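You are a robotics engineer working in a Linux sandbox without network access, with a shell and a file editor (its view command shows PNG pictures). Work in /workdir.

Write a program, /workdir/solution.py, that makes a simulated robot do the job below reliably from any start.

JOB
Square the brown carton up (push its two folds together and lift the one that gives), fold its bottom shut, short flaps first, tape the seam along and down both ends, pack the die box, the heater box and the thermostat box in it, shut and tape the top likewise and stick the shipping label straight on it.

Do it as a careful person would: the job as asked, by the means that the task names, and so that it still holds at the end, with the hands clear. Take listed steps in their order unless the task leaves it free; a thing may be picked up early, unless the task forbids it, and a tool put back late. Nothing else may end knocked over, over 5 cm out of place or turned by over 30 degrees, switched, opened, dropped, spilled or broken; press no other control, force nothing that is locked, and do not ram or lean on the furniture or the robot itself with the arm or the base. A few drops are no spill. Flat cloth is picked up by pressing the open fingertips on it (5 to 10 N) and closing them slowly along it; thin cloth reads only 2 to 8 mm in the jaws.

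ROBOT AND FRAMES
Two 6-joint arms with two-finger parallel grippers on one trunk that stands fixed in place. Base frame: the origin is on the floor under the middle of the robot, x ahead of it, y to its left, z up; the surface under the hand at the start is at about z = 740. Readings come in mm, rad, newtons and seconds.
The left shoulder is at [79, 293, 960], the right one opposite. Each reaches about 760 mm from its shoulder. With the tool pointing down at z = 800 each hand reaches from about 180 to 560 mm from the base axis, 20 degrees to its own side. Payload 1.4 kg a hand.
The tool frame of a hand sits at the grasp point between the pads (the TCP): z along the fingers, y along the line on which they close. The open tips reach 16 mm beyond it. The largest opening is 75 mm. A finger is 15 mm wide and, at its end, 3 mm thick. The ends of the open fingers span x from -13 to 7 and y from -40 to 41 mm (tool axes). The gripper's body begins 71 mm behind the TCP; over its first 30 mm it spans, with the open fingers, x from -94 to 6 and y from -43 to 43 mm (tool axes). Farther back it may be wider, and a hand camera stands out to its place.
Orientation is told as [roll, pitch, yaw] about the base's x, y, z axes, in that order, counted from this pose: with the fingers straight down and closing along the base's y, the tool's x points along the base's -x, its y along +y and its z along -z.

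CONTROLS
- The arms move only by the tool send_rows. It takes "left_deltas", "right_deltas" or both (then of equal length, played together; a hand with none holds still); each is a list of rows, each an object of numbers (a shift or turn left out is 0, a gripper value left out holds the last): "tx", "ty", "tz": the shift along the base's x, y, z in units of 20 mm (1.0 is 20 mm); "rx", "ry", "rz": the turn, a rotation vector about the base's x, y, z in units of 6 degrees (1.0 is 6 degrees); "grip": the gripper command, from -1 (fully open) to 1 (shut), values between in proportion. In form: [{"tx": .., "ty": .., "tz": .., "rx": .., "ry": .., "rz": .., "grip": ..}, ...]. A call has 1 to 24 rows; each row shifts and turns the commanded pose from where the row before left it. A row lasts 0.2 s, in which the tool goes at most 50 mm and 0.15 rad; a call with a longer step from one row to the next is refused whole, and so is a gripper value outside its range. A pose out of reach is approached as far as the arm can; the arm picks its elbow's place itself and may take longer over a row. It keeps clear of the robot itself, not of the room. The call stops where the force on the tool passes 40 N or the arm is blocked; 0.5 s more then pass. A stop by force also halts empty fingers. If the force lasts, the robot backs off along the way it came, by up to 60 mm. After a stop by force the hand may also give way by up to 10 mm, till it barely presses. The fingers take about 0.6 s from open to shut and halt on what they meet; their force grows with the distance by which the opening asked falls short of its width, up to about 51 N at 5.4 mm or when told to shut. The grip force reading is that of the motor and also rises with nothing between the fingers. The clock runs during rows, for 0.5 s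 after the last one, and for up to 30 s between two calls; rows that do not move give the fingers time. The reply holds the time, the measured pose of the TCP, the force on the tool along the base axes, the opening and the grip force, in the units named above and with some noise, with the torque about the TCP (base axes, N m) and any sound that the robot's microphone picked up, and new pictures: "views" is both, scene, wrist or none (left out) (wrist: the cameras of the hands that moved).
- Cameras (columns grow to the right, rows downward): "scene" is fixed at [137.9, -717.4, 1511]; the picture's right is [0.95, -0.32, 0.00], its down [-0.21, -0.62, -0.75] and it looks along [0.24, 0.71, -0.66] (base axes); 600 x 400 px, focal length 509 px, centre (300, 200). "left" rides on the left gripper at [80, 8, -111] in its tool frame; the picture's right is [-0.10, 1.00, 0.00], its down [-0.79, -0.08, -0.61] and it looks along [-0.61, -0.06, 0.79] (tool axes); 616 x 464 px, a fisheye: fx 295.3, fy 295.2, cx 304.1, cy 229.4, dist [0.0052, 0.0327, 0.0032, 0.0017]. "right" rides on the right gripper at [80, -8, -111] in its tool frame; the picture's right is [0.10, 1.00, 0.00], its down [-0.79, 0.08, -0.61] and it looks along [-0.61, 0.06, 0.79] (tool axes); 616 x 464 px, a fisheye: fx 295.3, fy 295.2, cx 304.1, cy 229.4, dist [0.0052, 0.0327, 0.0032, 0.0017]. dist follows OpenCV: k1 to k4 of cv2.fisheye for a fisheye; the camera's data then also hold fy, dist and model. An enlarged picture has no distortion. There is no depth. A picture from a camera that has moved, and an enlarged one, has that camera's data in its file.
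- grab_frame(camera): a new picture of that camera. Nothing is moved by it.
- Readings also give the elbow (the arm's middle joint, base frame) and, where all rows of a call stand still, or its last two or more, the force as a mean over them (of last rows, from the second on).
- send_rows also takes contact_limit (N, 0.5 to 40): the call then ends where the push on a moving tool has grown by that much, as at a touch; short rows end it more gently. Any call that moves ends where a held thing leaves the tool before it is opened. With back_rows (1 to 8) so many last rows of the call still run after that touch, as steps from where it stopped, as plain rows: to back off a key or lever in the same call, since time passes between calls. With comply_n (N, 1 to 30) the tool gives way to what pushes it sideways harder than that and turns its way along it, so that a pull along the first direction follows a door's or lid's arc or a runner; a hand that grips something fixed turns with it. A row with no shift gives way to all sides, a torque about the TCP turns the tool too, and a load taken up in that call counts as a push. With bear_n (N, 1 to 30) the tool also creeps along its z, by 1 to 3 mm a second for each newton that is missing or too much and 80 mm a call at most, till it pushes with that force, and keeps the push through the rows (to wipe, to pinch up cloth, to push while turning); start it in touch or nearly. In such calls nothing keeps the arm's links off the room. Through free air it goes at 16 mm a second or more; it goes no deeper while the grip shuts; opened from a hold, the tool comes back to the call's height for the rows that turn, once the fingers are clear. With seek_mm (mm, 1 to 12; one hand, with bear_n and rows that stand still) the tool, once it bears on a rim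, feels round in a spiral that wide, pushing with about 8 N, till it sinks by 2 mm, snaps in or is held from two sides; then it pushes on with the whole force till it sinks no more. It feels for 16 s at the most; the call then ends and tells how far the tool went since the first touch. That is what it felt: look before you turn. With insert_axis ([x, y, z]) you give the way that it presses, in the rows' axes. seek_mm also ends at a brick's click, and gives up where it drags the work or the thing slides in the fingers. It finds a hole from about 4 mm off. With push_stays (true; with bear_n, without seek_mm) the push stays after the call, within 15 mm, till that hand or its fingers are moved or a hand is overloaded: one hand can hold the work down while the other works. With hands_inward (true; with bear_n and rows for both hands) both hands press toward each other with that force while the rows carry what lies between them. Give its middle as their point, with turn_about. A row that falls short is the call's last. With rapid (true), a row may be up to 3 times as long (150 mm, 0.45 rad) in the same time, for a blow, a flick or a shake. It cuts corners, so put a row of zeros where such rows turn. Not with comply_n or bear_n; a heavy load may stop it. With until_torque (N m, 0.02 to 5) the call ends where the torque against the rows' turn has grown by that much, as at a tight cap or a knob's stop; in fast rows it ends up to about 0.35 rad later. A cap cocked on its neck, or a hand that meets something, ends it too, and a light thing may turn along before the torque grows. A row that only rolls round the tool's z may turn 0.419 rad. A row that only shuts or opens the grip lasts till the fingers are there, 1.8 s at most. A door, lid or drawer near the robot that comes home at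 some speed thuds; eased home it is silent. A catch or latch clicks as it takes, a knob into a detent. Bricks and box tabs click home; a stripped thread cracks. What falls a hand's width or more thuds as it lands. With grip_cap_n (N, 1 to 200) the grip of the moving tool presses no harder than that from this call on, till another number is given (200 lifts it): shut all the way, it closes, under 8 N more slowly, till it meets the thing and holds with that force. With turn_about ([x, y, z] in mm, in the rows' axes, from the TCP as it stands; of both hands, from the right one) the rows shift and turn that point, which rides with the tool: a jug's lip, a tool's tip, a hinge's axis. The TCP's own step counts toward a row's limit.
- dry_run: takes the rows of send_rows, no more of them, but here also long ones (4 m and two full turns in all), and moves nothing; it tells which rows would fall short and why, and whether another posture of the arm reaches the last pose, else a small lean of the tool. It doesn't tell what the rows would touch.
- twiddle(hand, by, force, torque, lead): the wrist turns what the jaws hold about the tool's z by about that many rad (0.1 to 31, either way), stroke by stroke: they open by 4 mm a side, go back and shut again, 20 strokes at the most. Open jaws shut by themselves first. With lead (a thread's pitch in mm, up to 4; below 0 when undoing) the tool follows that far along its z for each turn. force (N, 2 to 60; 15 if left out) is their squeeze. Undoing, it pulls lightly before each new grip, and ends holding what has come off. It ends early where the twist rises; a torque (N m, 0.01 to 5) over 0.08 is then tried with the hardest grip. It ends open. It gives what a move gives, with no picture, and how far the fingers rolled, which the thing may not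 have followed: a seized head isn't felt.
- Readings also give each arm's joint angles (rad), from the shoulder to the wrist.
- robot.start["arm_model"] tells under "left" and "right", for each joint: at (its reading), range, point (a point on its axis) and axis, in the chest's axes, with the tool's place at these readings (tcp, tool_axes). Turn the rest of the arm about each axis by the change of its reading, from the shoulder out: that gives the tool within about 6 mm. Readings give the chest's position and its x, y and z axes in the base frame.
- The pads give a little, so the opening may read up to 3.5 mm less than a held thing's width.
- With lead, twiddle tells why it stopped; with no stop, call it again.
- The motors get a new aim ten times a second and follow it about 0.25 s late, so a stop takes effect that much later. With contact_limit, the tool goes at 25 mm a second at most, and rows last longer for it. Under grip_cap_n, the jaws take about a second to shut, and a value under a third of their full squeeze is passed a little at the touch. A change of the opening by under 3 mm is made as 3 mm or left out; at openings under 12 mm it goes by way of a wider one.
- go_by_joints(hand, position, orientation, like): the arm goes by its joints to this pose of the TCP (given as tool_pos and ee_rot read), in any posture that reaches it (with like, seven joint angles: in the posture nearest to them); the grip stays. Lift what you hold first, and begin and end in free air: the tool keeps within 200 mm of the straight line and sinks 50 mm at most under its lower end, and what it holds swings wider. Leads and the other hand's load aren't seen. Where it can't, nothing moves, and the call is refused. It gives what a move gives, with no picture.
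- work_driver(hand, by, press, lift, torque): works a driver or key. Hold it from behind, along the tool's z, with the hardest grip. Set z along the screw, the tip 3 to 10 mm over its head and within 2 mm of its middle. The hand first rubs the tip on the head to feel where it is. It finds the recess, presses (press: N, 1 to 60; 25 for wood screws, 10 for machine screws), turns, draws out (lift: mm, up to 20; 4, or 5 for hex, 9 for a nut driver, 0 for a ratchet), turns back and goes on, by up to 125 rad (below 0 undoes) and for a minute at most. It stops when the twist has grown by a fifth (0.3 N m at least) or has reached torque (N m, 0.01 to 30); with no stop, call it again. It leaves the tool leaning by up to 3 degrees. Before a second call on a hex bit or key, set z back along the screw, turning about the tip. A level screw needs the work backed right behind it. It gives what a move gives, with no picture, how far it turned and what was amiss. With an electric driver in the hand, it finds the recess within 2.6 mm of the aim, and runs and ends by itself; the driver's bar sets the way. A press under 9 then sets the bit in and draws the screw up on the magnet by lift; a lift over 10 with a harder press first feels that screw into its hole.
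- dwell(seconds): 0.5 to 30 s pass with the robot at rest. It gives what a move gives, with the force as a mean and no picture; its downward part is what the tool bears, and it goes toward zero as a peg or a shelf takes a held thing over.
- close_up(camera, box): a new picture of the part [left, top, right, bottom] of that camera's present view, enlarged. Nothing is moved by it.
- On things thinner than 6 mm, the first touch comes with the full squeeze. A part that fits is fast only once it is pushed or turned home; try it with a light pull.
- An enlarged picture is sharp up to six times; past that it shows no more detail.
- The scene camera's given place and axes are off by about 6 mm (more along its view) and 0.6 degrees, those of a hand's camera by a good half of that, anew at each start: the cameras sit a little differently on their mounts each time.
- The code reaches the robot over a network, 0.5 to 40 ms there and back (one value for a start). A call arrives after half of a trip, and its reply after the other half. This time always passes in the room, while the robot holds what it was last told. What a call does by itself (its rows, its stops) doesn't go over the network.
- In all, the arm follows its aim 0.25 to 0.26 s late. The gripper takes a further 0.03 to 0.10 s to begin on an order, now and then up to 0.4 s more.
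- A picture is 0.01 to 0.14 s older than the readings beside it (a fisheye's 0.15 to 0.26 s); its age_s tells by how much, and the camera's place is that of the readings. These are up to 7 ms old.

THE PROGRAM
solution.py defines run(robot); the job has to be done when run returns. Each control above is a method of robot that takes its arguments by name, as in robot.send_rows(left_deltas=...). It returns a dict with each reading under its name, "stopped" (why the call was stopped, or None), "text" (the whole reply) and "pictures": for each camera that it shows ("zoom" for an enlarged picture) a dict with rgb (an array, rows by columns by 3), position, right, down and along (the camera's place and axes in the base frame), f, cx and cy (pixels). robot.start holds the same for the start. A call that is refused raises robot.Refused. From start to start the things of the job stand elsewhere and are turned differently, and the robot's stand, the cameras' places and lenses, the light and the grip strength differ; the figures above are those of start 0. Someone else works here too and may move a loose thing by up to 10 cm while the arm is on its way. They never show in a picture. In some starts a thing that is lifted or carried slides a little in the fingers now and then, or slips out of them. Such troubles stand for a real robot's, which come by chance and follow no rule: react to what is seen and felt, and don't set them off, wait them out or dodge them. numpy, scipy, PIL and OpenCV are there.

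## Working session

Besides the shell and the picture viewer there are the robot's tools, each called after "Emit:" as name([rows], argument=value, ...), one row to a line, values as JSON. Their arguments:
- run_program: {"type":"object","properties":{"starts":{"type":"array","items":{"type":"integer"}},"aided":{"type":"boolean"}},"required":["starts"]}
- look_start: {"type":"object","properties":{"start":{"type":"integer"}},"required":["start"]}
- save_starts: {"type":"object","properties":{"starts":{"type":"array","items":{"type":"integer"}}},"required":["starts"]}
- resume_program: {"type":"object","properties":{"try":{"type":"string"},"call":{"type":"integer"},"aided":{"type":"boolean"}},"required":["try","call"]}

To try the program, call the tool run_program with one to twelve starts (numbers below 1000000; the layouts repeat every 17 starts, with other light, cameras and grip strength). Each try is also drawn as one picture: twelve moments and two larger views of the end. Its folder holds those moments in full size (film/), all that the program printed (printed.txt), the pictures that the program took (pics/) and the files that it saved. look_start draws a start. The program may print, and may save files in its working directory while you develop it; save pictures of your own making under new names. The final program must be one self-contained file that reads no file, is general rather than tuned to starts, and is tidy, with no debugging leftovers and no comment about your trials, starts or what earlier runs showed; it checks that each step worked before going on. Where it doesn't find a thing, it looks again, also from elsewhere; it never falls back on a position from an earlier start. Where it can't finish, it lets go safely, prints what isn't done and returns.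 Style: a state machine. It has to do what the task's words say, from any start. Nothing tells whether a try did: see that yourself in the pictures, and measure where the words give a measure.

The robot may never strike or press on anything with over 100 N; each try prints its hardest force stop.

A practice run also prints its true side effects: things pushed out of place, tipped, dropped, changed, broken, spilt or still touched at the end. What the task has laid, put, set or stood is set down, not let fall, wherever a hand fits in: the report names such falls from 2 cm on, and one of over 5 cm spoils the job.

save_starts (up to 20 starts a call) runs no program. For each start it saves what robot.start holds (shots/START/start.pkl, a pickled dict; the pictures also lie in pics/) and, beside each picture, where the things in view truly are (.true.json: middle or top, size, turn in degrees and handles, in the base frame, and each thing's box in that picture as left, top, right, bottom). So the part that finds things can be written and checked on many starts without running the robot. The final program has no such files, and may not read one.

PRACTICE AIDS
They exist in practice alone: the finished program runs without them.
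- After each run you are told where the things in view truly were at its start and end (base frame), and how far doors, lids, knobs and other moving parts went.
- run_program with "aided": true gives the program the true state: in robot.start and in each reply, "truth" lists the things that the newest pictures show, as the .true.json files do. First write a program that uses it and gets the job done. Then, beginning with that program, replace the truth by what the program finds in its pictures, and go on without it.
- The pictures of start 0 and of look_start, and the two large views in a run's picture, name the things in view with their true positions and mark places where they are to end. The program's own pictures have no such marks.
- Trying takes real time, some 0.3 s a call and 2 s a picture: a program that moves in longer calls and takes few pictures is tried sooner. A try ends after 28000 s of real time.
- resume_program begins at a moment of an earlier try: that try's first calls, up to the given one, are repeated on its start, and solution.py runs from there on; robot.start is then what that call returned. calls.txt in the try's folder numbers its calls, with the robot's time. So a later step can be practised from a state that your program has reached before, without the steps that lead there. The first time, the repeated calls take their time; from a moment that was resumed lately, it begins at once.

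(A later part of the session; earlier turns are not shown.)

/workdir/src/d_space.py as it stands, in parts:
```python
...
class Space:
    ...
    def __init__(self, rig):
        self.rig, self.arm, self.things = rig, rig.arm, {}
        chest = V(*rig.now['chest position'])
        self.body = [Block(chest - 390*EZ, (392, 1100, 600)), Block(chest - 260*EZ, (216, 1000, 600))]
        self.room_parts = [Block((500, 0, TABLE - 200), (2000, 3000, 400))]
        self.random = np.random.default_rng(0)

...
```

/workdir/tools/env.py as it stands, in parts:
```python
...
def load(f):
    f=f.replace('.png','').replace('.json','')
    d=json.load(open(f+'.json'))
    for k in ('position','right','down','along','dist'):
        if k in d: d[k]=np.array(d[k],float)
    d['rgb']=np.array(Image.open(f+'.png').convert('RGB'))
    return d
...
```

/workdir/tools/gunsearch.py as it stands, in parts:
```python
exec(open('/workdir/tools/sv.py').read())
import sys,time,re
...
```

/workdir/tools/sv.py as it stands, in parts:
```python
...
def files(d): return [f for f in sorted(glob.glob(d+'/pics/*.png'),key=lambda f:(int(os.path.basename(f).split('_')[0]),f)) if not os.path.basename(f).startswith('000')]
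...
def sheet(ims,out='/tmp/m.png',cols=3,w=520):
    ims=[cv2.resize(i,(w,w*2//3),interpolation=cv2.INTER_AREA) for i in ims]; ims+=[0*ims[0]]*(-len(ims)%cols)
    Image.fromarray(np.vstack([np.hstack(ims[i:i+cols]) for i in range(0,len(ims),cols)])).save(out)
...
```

Emit:
run_program(starts=[58,59,60,61,62,63,64,65], aided=false)

```text
start 58: the program ran to its end; ended at 1320 s after 828 calls; force stops 0; side effects: none; picture: runs/118_start58/film.png
truly, at the start (base frame, mm): brown carton middle [395.0, -84.0, 742.0], turned -103.0 degrees; die box middle [309.0, 111.0, 760.0], turned -2.0 degrees; brown carton inside top [351.0, -74.0, 813.0], turned -103.0 degrees; heater box middle [246.0, 216.0, 758.0], turned -96.0 degrees; thermostat box middle [367.0, 236.0, 759.0], turned -125.0 degrees; shipping label middle [493.0, 194.0, 815.0], turned -114.0 degrees; label feeder middle [517.0, 184.0, 777.0], turned -114.0 degrees; brown carton left bottom flap middle [321.0, -36.0, 748.0], turned to 0.0 degrees (shut 90.0, open 0.0); brown carton front bottom flap middle [310.0, -65.0, 742.0], turned to 0.0 degrees (shut 90.0, open 0.0); brown carton back bottom flap middle [280.0, -201.0, 751.0], turned to 0.0 degrees (shut 90.0, open 0.0); brown carton left wall middle [401.0, -55.0, 748.0], turned to 2.0 degrees (shut 90.0, open 0.0); brown carton back wall middle [364.0, -220.0, 751.0], turned to 178.0 degrees (shut 90.0, open 0.0); brown carton left top flap middle [482.0, -73.0, 748.0], turned to 0.0 degrees (shut 90.0, open 0.0); brown carton front top flap middle [479.0, -103.0, 742.0], turned to 0.0 degrees (shut 90.0, open 0.0); brown carton back top flap middle [448.0, -239.0, 751.0], turned to 0.0 degrees (shut 90.0, open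 0.0)
truly, at the end (base frame, mm): brown carton middle [463.0, -123.0, 792.0], turned -90.0 degrees; shipping label middle [362.0, -133.0, 845.0], turned 179.0 degrees; red tape gun middle [392.0, -498.0, 769.0], turned 13.0 degrees; brown carton right wall middle [392.0, -226.0, 792.0], turned to 88.9 degrees (shut 90.0, open 0.0); brown carton right top flap middle [391.0, -190.0, 839.0], turned to 89.8 degrees (shut 90.0, open 0.0); brown carton back top flap middle [355.0, -126.0, 843.0], turned to 89.9 degrees (shut 90.0, open 0.0); brown carton back wall middle [319.0, -126.0, 792.0], turned to 91.1 degrees (shut 90.0, open 0.0); brown carton back bottom flap middle [355.0, -126.0, 742.0], turned to 90.0 degrees (shut 90.0, open 0.0); brown carton front top flap middle [427.0, -123.0, 843.0], turned to 90.2 degrees (shut 90.0, open 0.0)
truly, parts that move: brown carton left bottom flap turns from 90 (shut) to 0 (open) degrees: 0 at the start, 0 to 140.8 on the way, 89.7 at the end; brown carton front bottom flap turns from 90 (shut) to 0 (open) degrees: 0 at the start, -0.1 to 90.4 on the way, 90 at the end; brown carton back bottom flap turns from 90 (shut) to 0 (open) degrees: 0 at the start, 0 to 90.3 on the way, 90 at the end; brown carton left wall turns from 90 (shut) to 0 (open) degrees: 2 at the start, 2 to 135 on the way, 88.9 at the end; brown carton back wall turns from 90 (shut) to 0 (open) degrees: 178 at the start, 45 to 178 on the way, 91.1 at the end; brown carton left top flap turns from 90 (shut) to 0 (open) degrees: 0 at the start, 0 to 138.3 on the way, 89.8 at the end; brown carton front top flap turns from 90 (shut) to 0 (open) degrees: 0 at the start, -1 to 90.4 on the way, 90.2 at the end; brown carton back top flap turns from 90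 (shut) to 0 (open) degrees: 0 at the start, 0 to 90.4 on the way, 89.9 at the end
The job is done.

start 59: the program ran to its end; ended at 970 s after 620 calls; force stops 1, the hardest at 40 N; side effects: none; picture: runs/118_start59/film.png
truly, at the start (base frame, mm): brown carton middle [412.0, -149.0, 742.0], turned -93.0 degrees; die box middle [450.0, 51.0, 760.0], turned 145.0 degrees; brown carton inside top [367.0, -146.0, 813.0], turned -93.0 degrees; heater box middle [411.0, 180.0, 758.0], turned 82.0 degrees; thermostat box middle [645.0, 18.0, 759.0], turned 116.0 degrees; shipping label middle [587.0, 185.0, 815.0], turned -90.0 degrees; brown carton left bottom flap middle [331.0, -114.0, 748.0], turned to 0.0 degrees (shut 90.0, open 0.0); brown carton front bottom flap middle [326.0, -144.0, 742.0], turned to 0.0 degrees (shut 90.0, open 0.0); brown carton left wall middle [413.0, -119.0, 748.0], turned to 2.0 degrees (shut 90.0, open 0.0); brown carton back bottom flap middle [317.0, -284.0, 751.0], turned to 0.0 degrees (shut 90.0, open 0.0); brown carton back wall middle [404.0, -289.0, 751.0], turned to 178.0 degrees (shut 90.0, open 0.0); brown carton left top flap middle [496.0, -124.0, 748.0], turned to 0.0 degrees (shut 90.0, open 0.0); brown carton front top flap middle [498.0, -154.0, 742.0], turned to 0.0 degrees (shut 90.0, open 0.0); brown carton back top flap middle [490.0, -294.0, 751.0], turned to 0.0 degrees (shut 90.0, open 0.0); label feeder middle [613.0, 185.0, 777.0], turned -90.0 degrees
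truly, at the end (base frame, mm): brown carton middle [348.0, -11.0, 793.0], turned 46.0 degrees; die box middle [460.0, -59.0, 767.0], turned -136.0 degrees; brown carton inside top [400.0, -61.0, 748.0], turned 46.0 degrees; heater box middle [418.0, -21.0, 766.0], turned -132.0 degrees; thermostat box middle [645.0, 18.0, 759.0], turned 116.0 degrees; shipping label middle [587.0, 185.0, 815.0], turned -90.0 degrees; red tape gun middle [535.0, -558.0, 769.0], turned 27.0 degrees; label feeder middle [613.0, 185.0, 777.0], turned -90.0 degrees; brown carton right top flap middle [472.0, 13.0, 875.0], turned to 0.8 degrees (shut 90.0, open 0.0); brown carton right wall middle [472.0, 14.0, 793.0], turned to 88.3 degrees (shut 90.0, open 0.0); brown carton front top flap middle [348.0, -12.0, 880.0], turned to -0.3 degrees (shut 90.0, open 0.0); brown carton right bottom flap middle [447.0, -12.0, 746.0], turned to 89.7 degrees (shut 90.0, open 0.0)
truly, parts that move: brown carton left bottom flap turns from 90 (shut) to 0 (open) degrees: 0 at the start, 0 to 141.6 on the way, 89.7 at the end; brown carton front bottom flap turns from 90 (shut) to 0 (open) degrees: 0 at the start, 0 to 90.4 on the way, 90 at the end; brown carton left wall turns from 90 (shut) to 0 (open) degrees: 2 at the start, 2 to 135 on the way, 88.3 at the end; brown carton back bottom flap turns from 90 (shut) to 0 (open) degrees: 0 at the start, -0.2 to 90.3 on the way, 89.6 at the end; brown carton back wall turns from 90 (shut) to 0 (open) degrees: 178 at the start, 45 to 178 on the way, 91.7 at the end; brown carton left top flap turns from 90 (shut) to 0 (open) degrees: 0 at the start, 0 to 0.6 on the way, 0.6 at the end; brown carton front top flap turns from 90 (shut) to 0 (open) degrees: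 0 at the start, -1.6 to 1.8 on the way, -0.3 at the end; brown carton back top flap turns from 90 (shut) to 0 (open) degrees: 0 at the start, 0 to 5.1 on the way, 0.4 at the end
pack: the die box isn't in the fingers
ready box: the left hand was stopped: stopped in row 2 (left hand): the force on the tool passed its limit at 40 N (the readings are from after the stop); the commanded pose is now the measured one
Not done: pack the boxes, shut the top, tape the top, stick the label on straight

start 60: the program ran to its end; ended at 1444 s after 910 calls; force stops 0; side effects: none; picture: runs/118_start60/film.png
truly, at the start (base frame, mm): brown carton middle [420.0, -150.0, 742.0], turned -98.0 degrees; die box middle [254.0, 74.0, 760.0], turned -20.0 degrees; brown carton inside top [376.0, -144.0, 813.0], turned -98.0 degrees; heater box middle [304.0, 228.0, 758.0], turned -44.0 degrees; thermostat box middle [379.0, 88.0, 759.0], turned 90.0 degrees; shipping label middle [468.0, 97.0, 815.0], turned -101.0 degrees; brown carton front bottom flap middle [335.0, -138.0, 742.0], turned to 0.0 degrees (shut 90.0, open 0.0); brown carton left bottom flap middle [343.0, -109.0, 748.0], turned to 0.0 degrees (shut 90.0, open 0.0); brown carton back bottom flap middle [315.0, -277.0, 751.0], turned to 0.0 degrees (shut 90.0, open 0.0); brown carton left wall middle [424.0, -120.0, 748.0], turned to 2.0 degrees (shut 90.0, open 0.0); brown carton back wall middle [400.0, -289.0, 751.0], turned to 178.0 degrees (shut 90.0, open 0.0); brown carton right bottom flap middle [314.0, -307.0, 744.0], turned to -0.0 degrees (shut 90.0, open 0.0); label feeder middle [494.0, 92.0, 777.0], turned -101.0 degrees; brown carton right wall middle [396.0, -319.0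, 744.0], turned to 2.0 degrees (shut 90.0, open 0.0); brown carton left top flap middle [506.0, -132.0, 748.0], turned to 0.0 degrees (shut 90.0, open 0.0); brown carton front top flap middle [506.0, -162.0, 742.0], turned to 0.0 degrees (shut 90.0, open 0.0)
truly, at the end (base frame, mm): brown carton middle [455.0, -92.0, 792.0], turned -67.0 degrees; shipping label middle [362.0, -135.0, 845.0], turned -159.0 degrees; label feeder middle [495.0, 92.0, 777.0], turned -102.0 degrees; brown carton left top flap middle [364.0, -61.0, 839.0], turned to 89.9 degrees (shut 90.0, open 0.0); brown carton left wall middle [349.0, -28.0, 792.0], turned to 88.8 degrees (shut 90.0, open 0.0); brown carton front top flap middle [422.0, -106.0, 843.0], turned to 90.2 degrees (shut 90.0, open 0.0); red tape gun middle [400.0, -538.0, 769.0], turned 30.0 degrees; brown carton back top flap middle [357.0, -137.0, 843.0], turned to 90.1 degrees (shut 90.0, open 0.0); brown carton right top flap middle [415.0, -183.0, 839.0], turned to 89.9 degrees (shut 90.0, open 0.0)
truly, parts that move: brown carton front bottom flap turns from 90 (shut) to 0 (open) degrees: 0 at the start, -0.3 to 90.4 on the way, 90 at the end; brown carton left bottom flap turns from 90 (shut) to 0 (open) degrees: 0 at the start, 0 to 141.3 on the way, 89.7 at the end; brown carton back bottom flap turns from 90 (shut) to 0 (open) degrees: 0 at the start, -0.8 to 90.4 on the way, 90 at the end; brown carton left wall turns from 90 (shut) to 0 (open) degrees: 2 at the start, 2 to 135 on the way, 88.8 at the end; brown carton back wall turns from 90 (shut) to 0 (open) degrees: 178 at the start, 45 to 178 on the way, 91.2 at the end; brown carton right bottom flap turns from 90 (shut) to 0 (open) degrees: -0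 at the start, -0 to 139.6 on the way, 89.7 at the end; brown carton right wall turns from 90 (shut) to 0 (open) degrees: 2 at the start, 2 to 135 on the way, 88.8 at the end; brown carton left top flap turns from 90 (shut) to 0 (open) degrees: 0 at the start, 0 to 138.5 on the way, 89.9 at the end
square up: the carton doesn't open
tape end: the right hand was stopped: stopped in row 23 (right hand): the held thing left the tool; the commanded pose is now the measured one
tape end: the left and right hand was stopped: stopped in row 8 (left hand): the arm was blocked (hand on something outside); the commanded pose is now the measured one
check tape: the tape isn't on the seam
The job is done.

start 61: the program ran to its end; ended at 1271 s after 789 calls; force stops 0; side effects: none; picture: runs/118_start61/film.png
truly, at the start (base frame, mm): brown carton middle [368.0, -74.0, 742.0], turned -63.0 degrees; die box middle [282.0, 146.0, 760.0], turned -143.0 degrees; brown carton inside top [328.0, -94.0, 813.0], turned -63.0 degrees; heater box middle [409.0, 325.0, 758.0], turned 6.0 degrees; thermostat box middle [402.0, 158.0, 759.0], turned -73.0 degrees; shipping label middle [513.0, 164.0, 815.0], turned -62.0 degrees; brown carton left bottom flap middle [281.0, -85.0, 748.0], turned to 0.0 degrees (shut 90.0, open 0.0); brown carton left wall middle [354.0, -47.0, 748.0], turned to 2.0 degrees (shut 90.0, open 0.0); brown carton front bottom flap middle [291.0, -114.0, 742.0], turned to 0.0 degrees (shut 90.0, open 0.0); brown carton left top flap middle [427.0, -9.0, 748.0], turned to 0.0 degrees (shut 90.0, open 0.0); brown carton front top flap middle [444.0, -34.0, 742.0], turned to 0.0 degrees (shut 90.0, open 0.0); brown carton back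 bottom flap middle [356.0, -238.0, 751.0], turned to 0.0 degrees (shut 90.0, open 0.0); brown carton back wall middle [432.0, -198.0, 751.0], turned to 178.0 degrees (shut 90.0, open 0.0); label feeder middle [536.0, 176.0, 777.0], turned -62.0 degrees; brown carton back top flap middle [509.0, -158.0, 751.0], turned to 0.0 degrees (shut 90.0, open 0.0); red tape gun middle [476.0, -448.0, 769.0], turned 2.0 degrees
truly, at the end (base frame, mm): brown carton middle [451.0, -85.0, 792.0], turned -64.0 degrees; shipping label middle [363.0, -135.0, 845.0], turned -155.0 degrees; red tape gun middle [485.0, -450.0, 769.0], turned 2.0 degrees; brown carton right wall middle [431.0, -209.0, 792.0], turned to 89.0 degrees (shut 90.0, open 0.0); brown carton right top flap middle [415.0, -177.0, 839.0], turned to 89.9 degrees (shut 90.0, open 0.0); brown carton back wall middle [323.0, -150.0, 792.0], turned to 91.0 degrees (shut 90.0, open 0.0); brown carton back top flap middle [355.0, -134.0, 843.0], turned to 90.0 degrees (shut 90.0, open 0.0); brown carton back bottom flap middle [355.0, -134.0, 742.0], turned to 90.0 degrees (shut 90.0, open 0.0); brown carton front top flap middle [419.0, -101.0, 843.0], turned to 90.2 degrees (shut 90.0, open 0.0); label feeder middle [536.0, 176.0, 777.0], turned -62.0 degrees; brown carton left top flap middle [358.0, -58.0, 839.0], turned to 89.9 degrees (shut 90.0, open 0.0); brown carton left wall middle [342.0, -26.0, 792.0], turned to 89.0 degrees (shut 90.0, open 0.0); brown carton left bottom flap middle [358.0, -58.0, 745.0], turned to 89.7 degrees (shut 90.0, open 0.0)
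truly, parts that move: brown carton left bottom flap turns from 90 (shut) to 0 (open) degrees: 0 at the start, 0 to 141.4 on the way, 89.7 at the end; brown carton left wall turns from 90 (shut) to 0 (open) degrees: 2 at the start, 2 to 135 on the way, 89 at the end; brown carton front bottom flap turns from 90 (shut) to 0 (open) degrees: 0 at the start, 0 to 90.4 on the way, 90 at the end; brown carton left top flap turns from 90 (shut) to 0 (open) degrees: 0 at the start, 0 to 138.3 on the way, 89.9 at the end; brown carton front top flap turns from 90 (shut) to 0 (open) degrees: 0 at the start, -1.2 to 90.4 on the way, 90.2 at the end; brown carton back bottom flap turns from 90 (shut) to 0 (open) degrees: 0 at the start, 0 to 90.4 on the way, 90 at the end; brown carton back wall turns from 90 (shut) to 0 (open) degrees: 178 at the start, 45 to 178 on the way, 91 at the end; brown carton back top flap turns from 90 (shut) to 0 (open) degrees: 0 at the start, 0 to 90.4 on the way, 90 at the end
tape end: the left and right hand was stopped: stopped in row 8 (left hand): the arm was blocked (hand on something outside); the commanded pose is now the measured one
check tape: the tape isn't on the seam
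The job is done.

start 62: the program ran to its end; ended at 1474 s after 938 calls; force stops 0; side effects: none; picture: runs/118_start62/film.png
truly, at the start (base frame, mm): die box middle [212.0, 156.0, 760.0], turned -121.0 degrees; brown carton inside top [430.0, -81.0, 813.0], turned 179.0 degrees; heater box middle [341.0, 222.0, 758.0], turned -165.0 degrees; thermostat box middle [443.0, 64.0, 759.0], turned -47.0 degrees; shipping label middle [460.0, 195.0, 815.0], turned -90.0 degrees; brown carton back wall middle [289.0, -122.0, 751.0], turned to 178.0 degrees (shut 90.0, open 0.0); brown carton back bottom flap middle [291.0, -36.0, 751.0], turned to 0.0 degrees (shut 90.0, open 0.0); brown carton back top flap middle [287.0, -208.0, 751.0], turned to 0.0 degrees (shut 90.0, open 0.0); label feeder middle [486.0, 195.0, 777.0], turned -90.0 degrees; brown carton left wall middle [459.0, -126.0, 748.0], turned to 2.0 degrees (shut 90.0, open 0.0); brown carton front bottom flap middle [431.0, -39.0, 742.0], turned to 0.0 degrees (shut 90.0, open 0.0); brown carton left bottom flap middle [461.0, -44.0, 748.0], turned to 0.0 degrees (shut 90.0, open 0.0); brown carton front top flap middle [427.0, -212.0, 742.0], turned to 0.0 degrees (shut 90.0, open 0.0); brown carton left top flap middle [457.0, -209.0, 748.0], turned to 0.0 degrees (shut 90.0, open 0.0); red tape gun middle [364.0, -466.0, 769.0], turned 10.0 degrees; leaflet middle [729.0, -170.0, 873.0], turned -90.0 degrees
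truly, at the end (base frame, mm): brown carton middle [449.0, -88.0, 792.0], turned -65.0 degrees; shipping label middle [362.0, -134.0, 845.0], turned -156.0 degrees; red tape gun middle [378.0, -469.0, 769.0], turned 10.0 degrees; label feeder middle [486.0, 195.0, 777.0], turned -90.0 degrees; brown carton right wall middle [428.0, -212.0, 792.0], turned to 89.0 degrees (shut 90.0, open 0.0); brown carton right top flap middle [412.0, -180.0, 839.0], turned to 90.0 degrees (shut 90.0, open 0.0); brown carton left top flap middle [357.0, -60.0, 839.0], turned to 90.0 degrees (shut 90.0, open 0.0); brown carton back wall middle [320.0, -151.0, 792.0], turned to 91.0 degrees (shut 90.0, open 0.0); brown carton left wall middle [341.0, -28.0, 792.0], turned to 89.0 degrees (shut 90.0, open 0.0); brown carton back top flap middle [352.0, -136.0, 843.0], turned to 90.3 degrees (shut 90.0, open 0.0); brown carton front top flap middle [417.0, -103.0, 843.0], turned to 90.3 degrees (shut 90.0, open 0.0); brown carton back bottom flap middle [352.0, -136.0, 742.0], turned to 90.0 degrees (shut 90.0, open 0.0)
truly, parts that move: brown carton back wall turns from 90 (shut) to 0 (open) degrees: 178 at the start, 45 to 178 on the way, 91 at the end; brown carton back bottom flap turns from 90 (shut) to 0 (open) degrees: 0 at the start, 0 to 90.4 on the way, 90 at the end; brown carton back top flap turns from 90 (shut) to 0 (open) degrees: 0 at the start, -1.4 to 90.4 on the way, 90.3 at the end; brown carton left wall turns from 90 (shut) to 0 (open) degrees: 2 at the start, 2 to 135 on the way, 89 at the end; brown carton front bottom flap turns from 90 (shut) to 0 (open) degrees: 0 at the start, 0 to 90.4 on the way, 90 at the end; brown carton left bottom flap turns from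 90 (shut) to 0 (open) degrees: 0 at the start, -0.9 to 141.5 on the way, 89.7 at the end; brown carton front top flap turns from 90 (shut) to 0 (open) degrees: 0 at the start, -1 to 90.4 on the way, 90.3 at the end; brown carton left top flap turns from 90 (shut) to 0 (open) degrees: 0 at the start, 0 to 138.4 on the way, 90 at the end
make room: the thermostat box isn't in the fingers
tape end: the right hand was stopped: stopped in row 6 (right hand): the held thing left the tool; the commanded pose is now the measured one
check tape: the tape isn't on the seam
The job is done.

start 63: the program ran to its end; ended at 1253 s after 804 calls; force stops 0; side effects: none; picture: runs/118_start63/film.png
truly, at the start (base frame, mm): brown carton middle [390.0, -30.0, 742.0], turned -90.0 degrees; die box middle [497.0, 123.0, 760.0], turned -1.0 degrees; brown carton inside top [345.0, -30.0, 813.0], turned -90.0 degrees; heater box middle [336.0, 335.0, 758.0], turned 151.0 degrees; thermostat box middle [305.0, 233.0, 759.0], turned 179.0 degrees; shipping label middle [510.0, 245.0, 815.0], turned -90.0 degrees; brown carton left bottom flap middle [308.0, 0.0, 748.0], turned to 0.0 degrees (shut 90.0, open 0.0); brown carton front bottom flap middle [304.0, -30.0, 742.0], turned to 0.0 degrees (shut 90.0, open 0.0); brown carton left wall middle [390.0, 0.0, 748.0], turned to 2.0 degrees (shut 90.0, open 0.0); brown carton back bottom flap middle [304.0, -170.0, 751.0], turned to 0.0 degrees (shut 90.0, open 0.0); brown carton back wall middle [390.0, -170.0, 751.0], turned to 178.0 degrees (shut 90.0, open 0.0); brown carton left top flap middle [472.0, 0.0, 748.0], turned to 0.0 degrees (shut 90.0, open 0.0); brown carton front top flap middle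 [476.0, -30.0, 742.0], turned to 0.0 degrees (shut 90.0, open 0.0); brown carton back top flap middle [476.0, -170.0, 751.0], turned to 0.0 degrees (shut 90.0, open 0.0); label feeder middle [536.0, 245.0, 777.0], turned -90.0 degrees
truly, at the end (base frame, mm): brown carton middle [468.0, -87.0, 792.0], turned -66.0 degrees; shipping label middle [377.0, -132.0, 845.0], turned -157.0 degrees; red tape gun middle [420.0, -417.0, 769.0], turned 10.0 degrees; brown carton right wall middle [444.0, -211.0, 792.0], turned to 88.9 degrees (shut 90.0, open 0.0); brown carton right top flap middle [429.0, -178.0, 839.0], turned to 89.9 degrees (shut 90.0, open 0.0); brown carton back wall middle [338.0, -147.0, 792.0], turned to 91.1 degrees (shut 90.0, open 0.0); brown carton back top flap middle [371.0, -133.0, 843.0], turned to 89.8 degrees (shut 90.0, open 0.0); brown carton back bottom flap middle [371.0, -133.0, 742.0], turned to 90.0 degrees (shut 90.0, open 0.0); brown carton front top flap middle [436.0, -102.0, 843.0], turned to 90.2 degrees (shut 90.0, open 0.0); brown carton left top flap middle [377.0, -57.0, 839.0], turned to 89.9 degrees (shut 90.0, open 0.0); brown carton left wall middle [362.0, -24.0, 792.0], turned to 88.9 degrees (shut 90.0, open 0.0); label feeder middle [536.0, 245.0, 777.0], turned -90.0 degrees
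truly, parts that move: brown carton left bottom flap turns from 90 (shut) to 0 (open) degrees: 0 at the start, 0 to 141.1 on the way, 89.7 at the end; brown carton front bottom flap turns from 90 (shut) to 0 (open) degrees: 0 at the start, 0 to 90.4 on the way, 90 at the end; brown carton left wall turns from 90 (shut) to 0 (open) degrees: 2 at the start, 2 to 135 on the way, 88.9 at the end; brown carton back bottom flap turns from 90 (shut) to 0 (open) degrees: 0 at the start, 0 to 90.3 on the way, 90 at the end; brown carton back wall turns from 90 (shut) to 0 (open) degrees: 178 at the start, 45 to 178 on the way, 91.1 at the end; brown carton left top flap turns from 90 (shut) to 0 (open) degrees: 0 at the start, 0 to 138.3 on the way, 89.9 at the end; brown carton front top flap turns from 90 (shut) to 0 (open) degrees: 0 at the start, -3 to 90.4 on the way, 90.2 at the end; brown carton back top flap turns from 90 (shut) to 0 (open) degrees: 0 at the start, -0.2 to 90.4 on the way, 89.8 at the end
The job is done.

start 64: the program ran to its end; ended at 1358 s after 856 calls; force stops 0; side effects: none; picture: runs/118_start64/film.png
truly, at the start (base frame, mm): brown carton middle [409.0, -108.0, 742.0], turned -75.0 degrees; die box middle [382.0, 92.0, 760.0], turned -169.0 degrees; brown carton inside top [366.0, -120.0, 813.0], turned -75.0 degrees; heater box middle [477.0, 218.0, 758.0], turned 117.0 degrees; thermostat box middle [521.0, 88.0, 759.0], turned -83.0 degrees; shipping label middle [693.0, 125.0, 815.0], turned -100.0 degrees; brown carton front bottom flap middle [326.0, -130.0, 742.0], turned to 0.0 degrees (shut 90.0, open 0.0); brown carton left bottom flap middle [322.0, -100.0, 748.0], turned to 0.0 degrees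 (shut 90.0, open 0.0); brown carton left wall middle [402.0, -79.0, 748.0], turned to 2.0 degrees (shut 90.0, open 0.0); brown carton back bottom flap middle [362.0, -265.0, 751.0], turned to 0.0 degrees (shut 90.0, open 0.0); brown carton back wall middle [445.0, -243.0, 751.0], turned to 178.0 degrees (shut 90.0, open 0.0); brown carton left top flap middle [481.0, -58.0, 748.0], turned to 0.0 degrees (shut 90.0, open 0.0); brown carton front top flap middle [493.0, -86.0, 742.0], turned to 0.0 degrees (shut 90.0, open 0.0); brown carton back top flap middle [529.0, -221.0, 751.0], turned to 0.0 degrees (shut 90.0, open 0.0); red tape gun middle [535.0, -479.0, 769.0], turned 17.0 degrees; label feeder middle [719.0, 121.0, 777.0], turned -100.0 degrees
truly, at the end (base frame, mm): brown carton middle [492.0, -121.0, 792.0], turned -91.0 degrees; shipping label middle [398.0, -127.0, 845.0], turned 171.0 degrees; red tape gun middle [544.0, -480.0, 769.0], turned 18.0 degrees; brown carton right wall middle [418.0, -223.0, 792.0], turned to 88.9 degrees (shut 90.0, open 0.0); brown carton right top flap middle [418.0, -187.0, 839.0], turned to 89.9 degrees (shut 90.0, open 0.0); brown carton front top flap middle [457.0, -120.0, 843.0], turned to 90.2 degrees (shut 90.0, open 0.0); brown carton back top flap middle [384.0, -121.0, 843.0], turned to 90.0 degrees (shut 90.0, open 0.0); brown carton front bottom flap middle [457.0, -120.0, 742.0], turned to 90.0 degrees (shut 90.0, open 0.0); brown carton back bottom flap middle [384.0, -121.0, 742.0], turned to 90.0 degrees (shut 90.0, open 0.0); brown carton back wall middle [349.0, -121.0, 792.0], turned to 91.1 degrees (shut 90.0, open 0.0)
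truly, parts that move: brown carton front bottom flap turns from 90 (shut) to 0 (open) degrees: 0 at the start, -0.5 to 90.4 on the way, 90 at the end; brown carton left bottom flap turns from 90 (shut) to 0 (open) degrees: 0 at the start, 0 to 141.8 on the way, 89.7 at the end; brown carton left wall turns from 90 (shut) to 0 (open) degrees: 2 at the start, 2 to 135 on the way, 88.9 at the end; brown carton back bottom flap turns from 90 (shut) to 0 (open) degrees: 0 at the start, -0.9 to 90.3 on the way, 90 at the end; brown carton back wall turns from 90 (shut) to 0 (open) degrees: 178 at the start, 45 to 178 on the way, 91.1 at the end; brown carton left top flap turns from 90 (shut) to 0 (open) degrees: 0 at the start, 0 to 138.4 on the way, 89.9 at the end; brown carton front top flap turns from 90 (shut) to 0 (open) degrees: 0 at the start, -1.9 to 90.4 on the way, 90.2 at the end; brown carton back top flap turns from 90 (shut) to 0 (open) degrees: 0 at the start, -0.3 to 90.3 on the way, 90 at the end
tape end: the right hand was stopped: stopped in row 6 (right hand): the held thing left the tool; the commanded pose is now the measured one
check tape: the tape isn't on the seam
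pack: the die box is no longer where it was
Not done: stick the label on straight

start 65: the program ran to its end; ended at 1267 s after 801 calls; force stops 0; side effects: none; picture: runs/118_start65/film.png
truly, at the start (base frame, mm): brown carton middle [406.0, -80.0, 742.0], turned -128.0 degrees; die box middle [263.0, 126.0, 760.0], turned -93.0 degrees; brown carton inside top [371.0, -52.0, 813.0], turned -128.0 degrees; heater box middle [387.0, 138.0, 758.0], turned 60.0 degrees; thermostat box middle [355.0, 311.0, 759.0], turned 38.0 degrees; shipping label middle [520.0, 193.0, 815.0], turned -103.0 degrees; brown carton back bottom flap middle [252.0, -136.0, 751.0], turned to 0.0 degrees (shut 90.0, open 0.0); brown carton front bottom flap middle [338.0, -26.0, 742.0], turned to 0.0 degrees (shut 90.0, open 0.0); brown carton back wall middle [320.0, -190.0, 751.0], turned to 178.0 degrees (shut 90.0, open 0.0); brown carton left bottom flap middle [360.0, -5.0, 748.0], turned to 0.0 degrees (shut 90.0, open 0.0); brown carton left wall middle [425.0, -56.0, 748.0], turned to 2.0 degrees (shut 90.0, open 0.0); label feeder middle [546.0, 187.0, 777.0], turned -103.0 degrees; brown carton back top flap middle [388.0, -243.0, 751.0], turned to 0.0 degrees (shut 90.0, open 0.0); brown carton front top flap middle [474.0, -133.0, 742.0], turned to 0.0 degrees (shut 90.0, open 0.0); brown carton left top flap middle [490.0, -107.0, 748.0], turned to 0.0 degrees (shut 90.0, open 0.0); leaflet middle [686.0, -141.0, 873.0], turned -91.0 degrees
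truly, at the end (base frame, mm): brown carton middle [464.0, -114.0, 792.0], turned -88.0 degrees; shipping label middle [363.0, -120.0, 845.0], turned -178.0 degrees; red tape gun middle [486.0, -468.0, 769.0], turned 8.0 degrees; brown carton right wall middle [395.0, -219.0, 792.0], turned to 88.9 degrees (shut 90.0, open 0.0); brown carton right top flap middle [393.0, -184.0, 839.0], turned to 89.9 degrees (shut 90.0, open 0.0); brown carton back top flap middle [356.0, -120.0, 843.0], turned to 90.2 degrees (shut 90.0, open 0.0); brown carton front top flap middle [428.0, -115.0, 843.0], turned to 90.2 degrees (shut 90.0, open 0.0); brown carton back wall middle [320.0, -121.0, 792.0], turned to 91.1 degrees (shut 90.0, open 0.0); brown carton back bottom flap middle [356.0, -120.0, 742.0], turned to 90.0 degrees (shut 90.0, open 0.0); leaflet middle [686.0, -141.0, 873.0], turned -91.0 degrees; brown carton left top flap middle [391.0, -51.0, 839.0], turned to 89.9 degrees (shut 90.0, open 0.0)
truly, parts that move: brown carton back bottom flap turns from 90 (shut) to 0 (open) degrees: 0 at the start, -0.1 to 90.3 on the way, 90 at the end; brown carton front bottom flap turns from 90 (shut) to 0 (open) degrees: 0 at the start, 0 to 90.4 on the way, 90 at the end; brown carton back wall turns from 90 (shut) to 0 (open) degrees: 178 at the start, 45 to 178 on the way, 91.1 at the end; brown carton left bottom flap turns from 90 (shut) to 0 (open) degrees: 0 at the start, 0 to 140.6 on the way, 89.7 at the end; brown carton left wall turns from 90 (shut) to 0 (open) degrees: 2 at the start, 2 to 135 on the way, 88.9 at the end; brown carton back top flap turns from 90 (shut) to 0 (open) degrees: 0 at the start, -2 to 90.4 on the way, 90.2 at the end; brown carton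 front top flap turns from 90 (shut) to 0 (open) degrees: 0 at the start, -1.1 to 90.4 on the way, 90.2 at the end; brown carton left top flap turns from 90 (shut) to 0 (open) degrees: 0 at the start, 0 to 138.6 on the way, 89.9 at the end
fold long flap: the left and right hand was stopped: stopped in row 13 (left hand): the arm was blocked (hand on something outside); the commanded pose is now the measured one
tape end: the left and right hand was stopped: stopped in row 8 (left hand): the arm was blocked (hand on something outside); the commanded pose is now the measured one
check tape: the tape isn't on the seam
The job is done.
```

View /workdir/runs/118_start59/film.png

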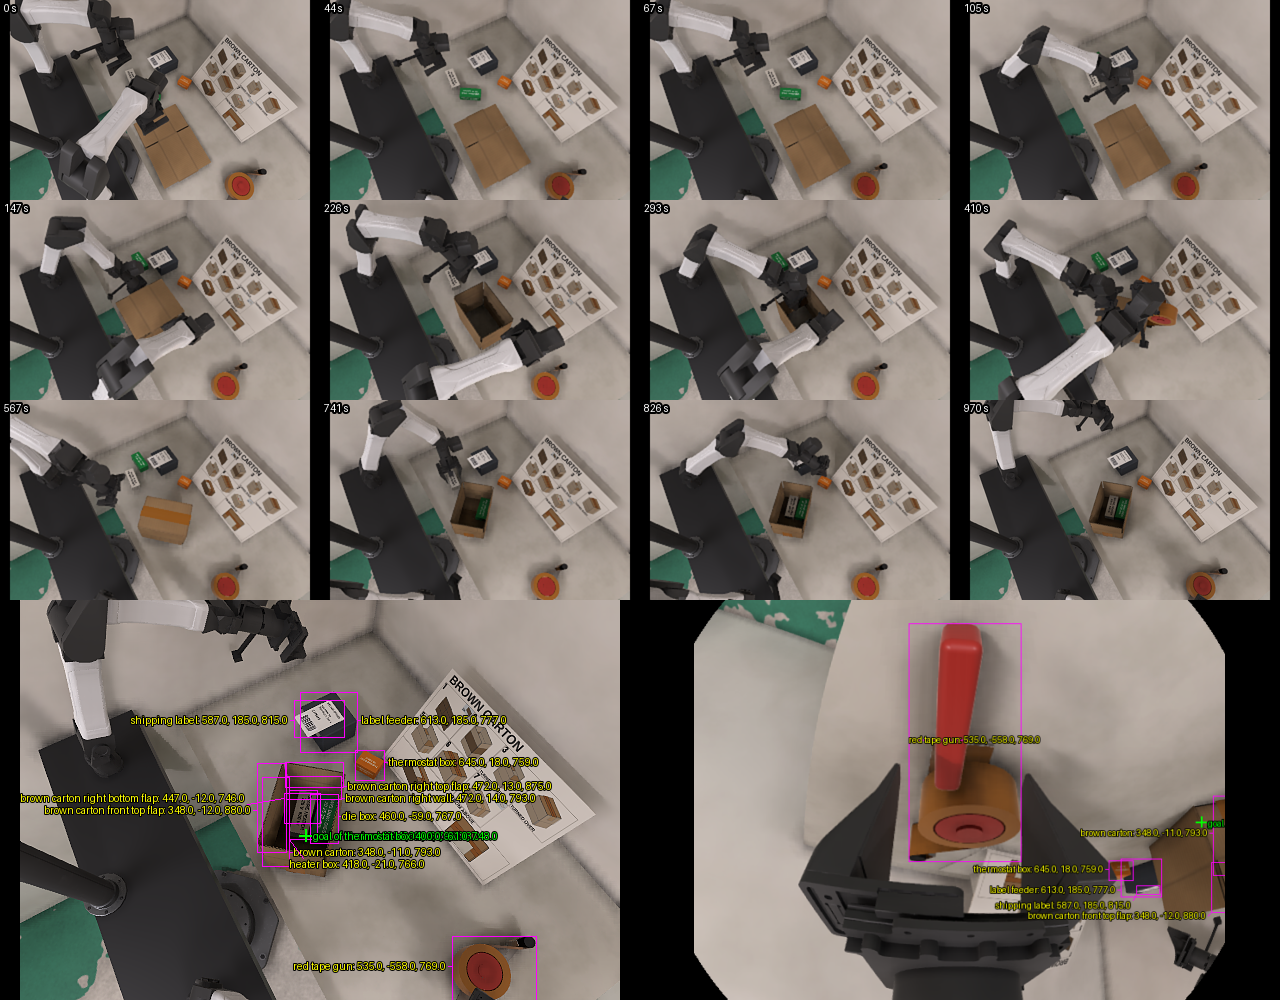

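```bash
cd /workdir; ls runs/118_start59 runs/118_start59/film; head -c 600 runs/118_start59/calls.txt; echo; awk 'NR>=520' runs/118_start59/calls.txt | cut -c1-60 | awk '{printf "%s | ", $0} END{print ""}' | head -c 5000; echo; grep -n -E "===|TROUBLE|LOCATE therm" runs/114_start42/log.txt | sed -n '1,12p;30,70p' | cut -c1-140
```

```text
runs/118_start59:
calls.txt
film
film.png
pics
printed.txt
solution.py

runs/118_start59/film:
00_0s.png
01_44s.png
02_67s.png
03_105s.png
04_147s.png
05_226s.png
06_293s.png
07_410s.png
08_567s.png
09_741s.png
10_826s.png
11_970s.png
1 4.9 s send_rows
2 4.9 s grab_frame
3 8.9 s send_rows
4 9.0 s grab_frame
5 9.9 s grab_frame
6 13.5 s send_rows
7 13.5 s grab_frame
8 15.3 s grab_frame
9 18.2 s send_rows
10 18.2 s grab_frame
11 19.5 s grab_frame
12 23.0 s send_rows
13 23.0 s grab_frame
14 24.2 s grab_frame
15 32.5 s close_up
16 43.9 s send_rows
17 44.0 s grab_frame
18 45.1 s send_rows
19 46.0 s send_rows
20 47.0 s send_rows
21 48.3 s send_rows
22 50.9 s send_rows
23 52.0 s send_rows
24 53.6 s send_rows
25 54.6 s send_rows
26 55.5 s send_rows
27 56.5 s send_rows
28 57.4 s send_rows
29 58.5 s send_rows
30 59.7 s send_rows
31 60
520 835.2 s send_rows | 521 837.9 s send_rows | 522 839.5 s send_rows | 523 839.5 s close_up | 524 842.6 s send_rows | 525 842.7 s close_up | 526 843.1 s close_up | 527 849.9 s send_rows | 528 850.0 s grab_frame | 529 851.0 s send_rows | 530 852.0 s send_rows | 531 852.9 s send_rows | 532 853.9 s send_rows | 533 855.0 s send_rows | 534 856.0 s send_rows | 535 857.5 s send_rows | 536 858.4 s send_rows | 537 859.4 s send_rows | 538 860.3 s send_rows | 539 861.3 s send_rows | 540 864.0 s send_rows | 541 865.8 s send_rows | 542 865.8 s close_up | 543 868.5 s send_rows | 544 868.5 s close_up | 545 868.9 s close_up | 546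 874.6 s send_rows | 547 874.7 s grab_frame | 548 875.8 s send_rows | 549 876.7 s send_rows | 550 877.6 s send_rows | 551 878.6 s send_rows | 552 879.7 s send_rows | 553 880.7 s send_rows | 554 882.4 s send_rows | 555 883.4 s send_rows | 556 884.3 s send_rows | 557 885.3 s send_rows | 558 886.6 s send_rows | 559 887.6 s send_rows | 560 888.5 s send_rows | 561 891.3 s send_rows | 562 892.8 s send_rows | 563 892.9 s close_up | 564 896.0 s send_rows | 565 896.1 s close_up | 566 896.5 s close_up | 567 903.1 s send_rows | 568 903.1 s grab_frame | 569 904.2 s send_rows | 570 905.1 s send_rows | 571 906.1 s send_rows | 572 907.0 s send_rows | 573 908.2 s send_rows | 574 909.1 s send_rows | 575 910.7 s send_rows | 576 911.6 s send_rows | 577 912.6 s send_rows | 578 913.5 s send_rows | 579 914.5 s send_rows | 580 917.2 s send_rows | 581 918.8 s send_rows | 582 918.8 s close_up | 583 921.3 s send_rows | 584 921.4 s close_up | 585 921.6 s close_up | 586 927.2 s send_rows | 587 927.2 s grab_frame | 588 928.3 s send_rows | 589 929.2 s send_rows | 590 930.2 s send_rows | 591 931.1 s send_rows | 592 932.2 s send_rows | 593 933.2 s send_rows | 594 934.8 s send_rows | 595 935.7 s send_rows | 596 936.8 s send_rows | 597 939.0 s send_rows | 598 939.7 s go_by_joints | 599 939.7 s close_up | 600 944.5 s send_rows | 601 945.7 s send_rows | 602 945.7 s grab_frame | 603 946.8 s send_rows | 604 947.8 s send_rows | 605 948.7 s send_rows | 606 949.7 s send_rows | 607 951.0 s send_rows | 608 953.8 s send_rows | 609 954.9 s send_rows | 610 956.5 s send_rows | 611 957.4 s send_rows | 612 958.4 s send_rows | 613 959.5 s send_rows | 614 960.7 s send_rows | 615 961.8 s send_rows | 616 963.4 s send_rows | 617 964.9 s send_rows | 618 965.0 s close_up | 619 967.9 s send_rows | 620 969.5 s send_rows | 

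1:=== survey call 0 t0
16:=== ready_gun call 14 t23
40:=== ready_gun call 35 t60
43:=== make_room call 36 t60
63:=== make_room call 53 t86
64:=== square_up call 53 t86
115:=== square_up call 99 t176
118:=== stand_up call 100 t176
138:=== fold_short_flap call 116 t200
164:=== fold_short_flap call 137 t230
180:=== crease_short_flaps call 150 t250
192:=== fold_long_flap call 160 t286
597:=== ready_box call 481 t765
618:=== find_box call 500 t798
624:   LOCATE thermostat box x=[459. 160. -90.] err=[-2.7 -1.9 -0.3]
625:=== pack call 503 t798
654:=== find_box call 529 t837
655:=== fold_short_flap call 529 t837
685:=== fold_short_flap call 554 t870
699:=== crease_short_flaps call 565 t888
711:=== fold_long_flap call 575 t924
744:=== fold_long_flap call 603 t965
762:=== tape_end call 618 t984
834:=== check_tape call 675 t1071
839:=== tape_end call 677 t1073
937:=== check_tape call 756 t1191
942:=== peel_label call 758 t1193
972:=== lay_label call 782 t1230
997:=== check_label call 803 t1264
1002:=== return_gun call 805 t1267
1023:=== return_gun call 823 t1291
1026:=== withdraw call 824 t1291
```

```bash
cd /workdir; ls runs/118_start59/pics | grep png | awk -F_ '$1>=480' | tr '\n' ' '; python - <<'E'
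exec(open('/workdir/tools/sv.py').read())
F=[f for f in files('runs/118_start59') if int(os.path.basename(f).split('_')[0])>=480 and 'left' in f]
ims=[]
for f in F[:6]:
    im=np.array(Image.open(f).convert('RGB')).copy(); cv2.putText(im,os.path.basename(f),(5,25),0,0.8,(255,255,0),2); ims.append(im)
    d=json.load(open(f[:-4]+'.json')); print(f[-12:],np.round(d['position']),np.round(d['along'],2))
sheet(ims,w=480)
E
sed -n 590,624p runs/114_start42/log.txt | cut -c1-170; python - <<'E'
from PIL import Image
Image.open('/workdir/runs/118_start59/film/10_826s.png').save('/tmp/f.png')
E
```

```text
493_zoom.png 495_zoom.png 496_zoom.png 499_left.png 508_left.png 509_zoom.png 524_zoom.png 525_zoom.png 528_left.png 540_zoom.png 542_zoom.png 543_zoom.png 545_left.png 555_zoom.png 557_zoom.png 558_zoom.png 561_left.png 573_zoom.png 575_zoom.png 576_zoom.png 578_left.png 592_zoom.png 594_zoom.png 595_zoom.png 598_left.png 614_zoom.png 616_zoom.png 617_zoom.png 619_left.png 633_zoom.png 636_zoom.png 637_zoom.png 639_left.png 651_zoom.png 654_right.png 670_zoom.png 499_left.png [380. 128. 961.] [ 0.2  0.4 -0.9]
508_left.png [ 446.  -12. 1106.] [-0.1 -0.4 -0.9]
528_left.png [542. 112. 852.] [ 0.7 -0.7  0.1]
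545_left.png [538. 112. 842.] [ 0.7 -0.7  0.1]
561_left.png [541. 111. 838.] [ 0.7 -0.7  0.1]
578_left.png [544. 112. 838.] [ 0.7 -0.7  0.1]
[478] pic#101 scene C[351,-11,792]y45t90 fb=90 kb=90 rb=90
   LOCATE carton x=[ 401.  -60. -135.   93.    0.    0.    0.    0.] err=[-2.7 -1.2  0.3]
[479] pic#102 scene C[351,-11,792]y45t90 fb=90 kb=90 rb=90
   LOCATE label feeder x=[584. 183. -90.] err=[-3.2 -2.1 -0.4]
[480] t765 make_way:767<seek:1219<find_box:2199 | l [ 472 265 1246] e[-3.6 -1.7 8.4] r2 F[ 2 -1 3] g0
[481] pic#103 scene C[351,-11,792]y45t90 fb=90 kb=90 lb=90 lw=87
   LOCATE thermostat box x=[621. -60. -65.] err=[-2.5 -2.9  0.2]
=== ready_box call 481 t765
[482] t771 grasp:1515<take:1536<move_box:1923<ready_box | l [601 -19 802] e[-2.2 3.5 -6.9] r1 F[-0 1 2] g0
[483] t772 grasp:1515<take:1536<move_box:1923<ready_box | l [606 -24 814] e[ 3.2 -1.7 4.9] r1 F[-3 1 0] g70
[484] pic#104 left C[351,-11,792]y45t90 fb=90 kb=90 rb=90
   RECHECK thermostat box x=[620. -66. -65.] err=[-3.1 -8.7  0.2] m0.97 s1.00 n39
[486] t774 grasp:1517<take:1536<move_box:1923<ready_box | l [619 -34 806] e[ 8.8 10.6 12.3] r3 F[-5 5 8] g70
[487] t775 grasp:1517<take:1536<move_box:1923<ready_box | l [599 -63 773] e[-11.2 -18.5 -20 ] r4 F[-1 1 1] g70
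[488] t776 grasp:1517<take:1536<move_box:1923<ready_box | l [606 -53 777] e[ -4.5 -8.4 -16.2] r2 F[ 2 -1 -2] g70
[488] t776 grasp:1517<take:1536<move_box:1923<ready_box | l [606 -53 777] e[ -4.5 -8.4 -16.2] r2 F[ 2 -1 -2] g70
[489] t778 grasp:1518<take:1536<move_box:1923<ready_box | l [614 -66 768] e[-6 -0.7 -6.2] r1 F[-6 3 0] g70
[490] t779 grasp:1521<take:1536<move_box:1923<ready_box | l [618 -68 774] e[-2.3 -2 0.4] r0 F[-6 3 1] g70
[491] t782 grasp:1523<take:1536<move_box:1923<ready_box | l [623 -79 764] e[-2.2 -1.9 0.1] r1 F[-5 4 2] g45
[492] t784 take:1537<move_box:1923<ready_box:2211 MARGIN0 | l [620 -71 803] e[ 0 -4.2 4.2] r1 F[ 2 -0 -2] g45
[493] t790 put:1579<move_box:1925<ready_box:2211 | l [464 143 811] e[ 3.7 -3.7 4.7] r1 F[ 0 -1 1] g45
[495] t792 put:1580<move_box:1925<ready_box:2211 | l [459 160 806] e[-0.8 0.8 -2.4] r0 F[-1 -1 -2] g45
[495] t792 put:1580<move_box:1925<ready_box:2211 | l [459 160 806] e[-0.8 0.8 -2.4] r0 F[-1 -1 -2] g45
[496] t793 lower:1563<put:1581<move_box:1925<ready_box: | l [459 160 792] e[-0.7 0.5 -2.3] r0 F[-1 1 1] g45
[497] t794 lower:1563<put:1581<move_box:1925<ready_box: | l [460 160 780] e[-0.3 0.5 -2.7] r0 F[ 1 -0 1] g45
[498] t795 lower:1563<put:1581<move_box:1925<ready_box: | l [460 160 772] e[0 0.6 0.2] r0 F[-1 0 2] g45
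[499] t797 let_go:1573<leave:1587<put:1582<move_box:192 | l [458 148 757] e[-2.3 0.7 -4.5] r1 F[-1 0 1] g70
[500] t798 leave:1588<put:1582<move_box:1925<ready_box: | l [456 212 816] e[-4.2 -0.4 -3 ] r1 F[ 0 -0 -2] g70
=== find_box call 500 t798
[501] pic#105 scene C[351,-11,792]y45t90 fb=90 kb=90 lw=87 rb=90
   LOCATE carton x=[ 402.  -60. -135.   93.    0.   -0.   -0.    0.] err=[-2.5 -1.4 -0.3]
[502] pic#106 scene C[351,-11,792]y45t90 fb=90 kb=90 lw=87 rb=90
   LOCATE label feeder x=[584. 183. -90.] err=[-3.2 -2.3 -0.3]
[503] pic#107 scene C[351,-11,792]y45t90 fb=90 kb=90 lw=87 rb=90
   LOCATE thermostat box x=[459. 160. -90.] err=[-2.7 -1.9 -0.3]
```

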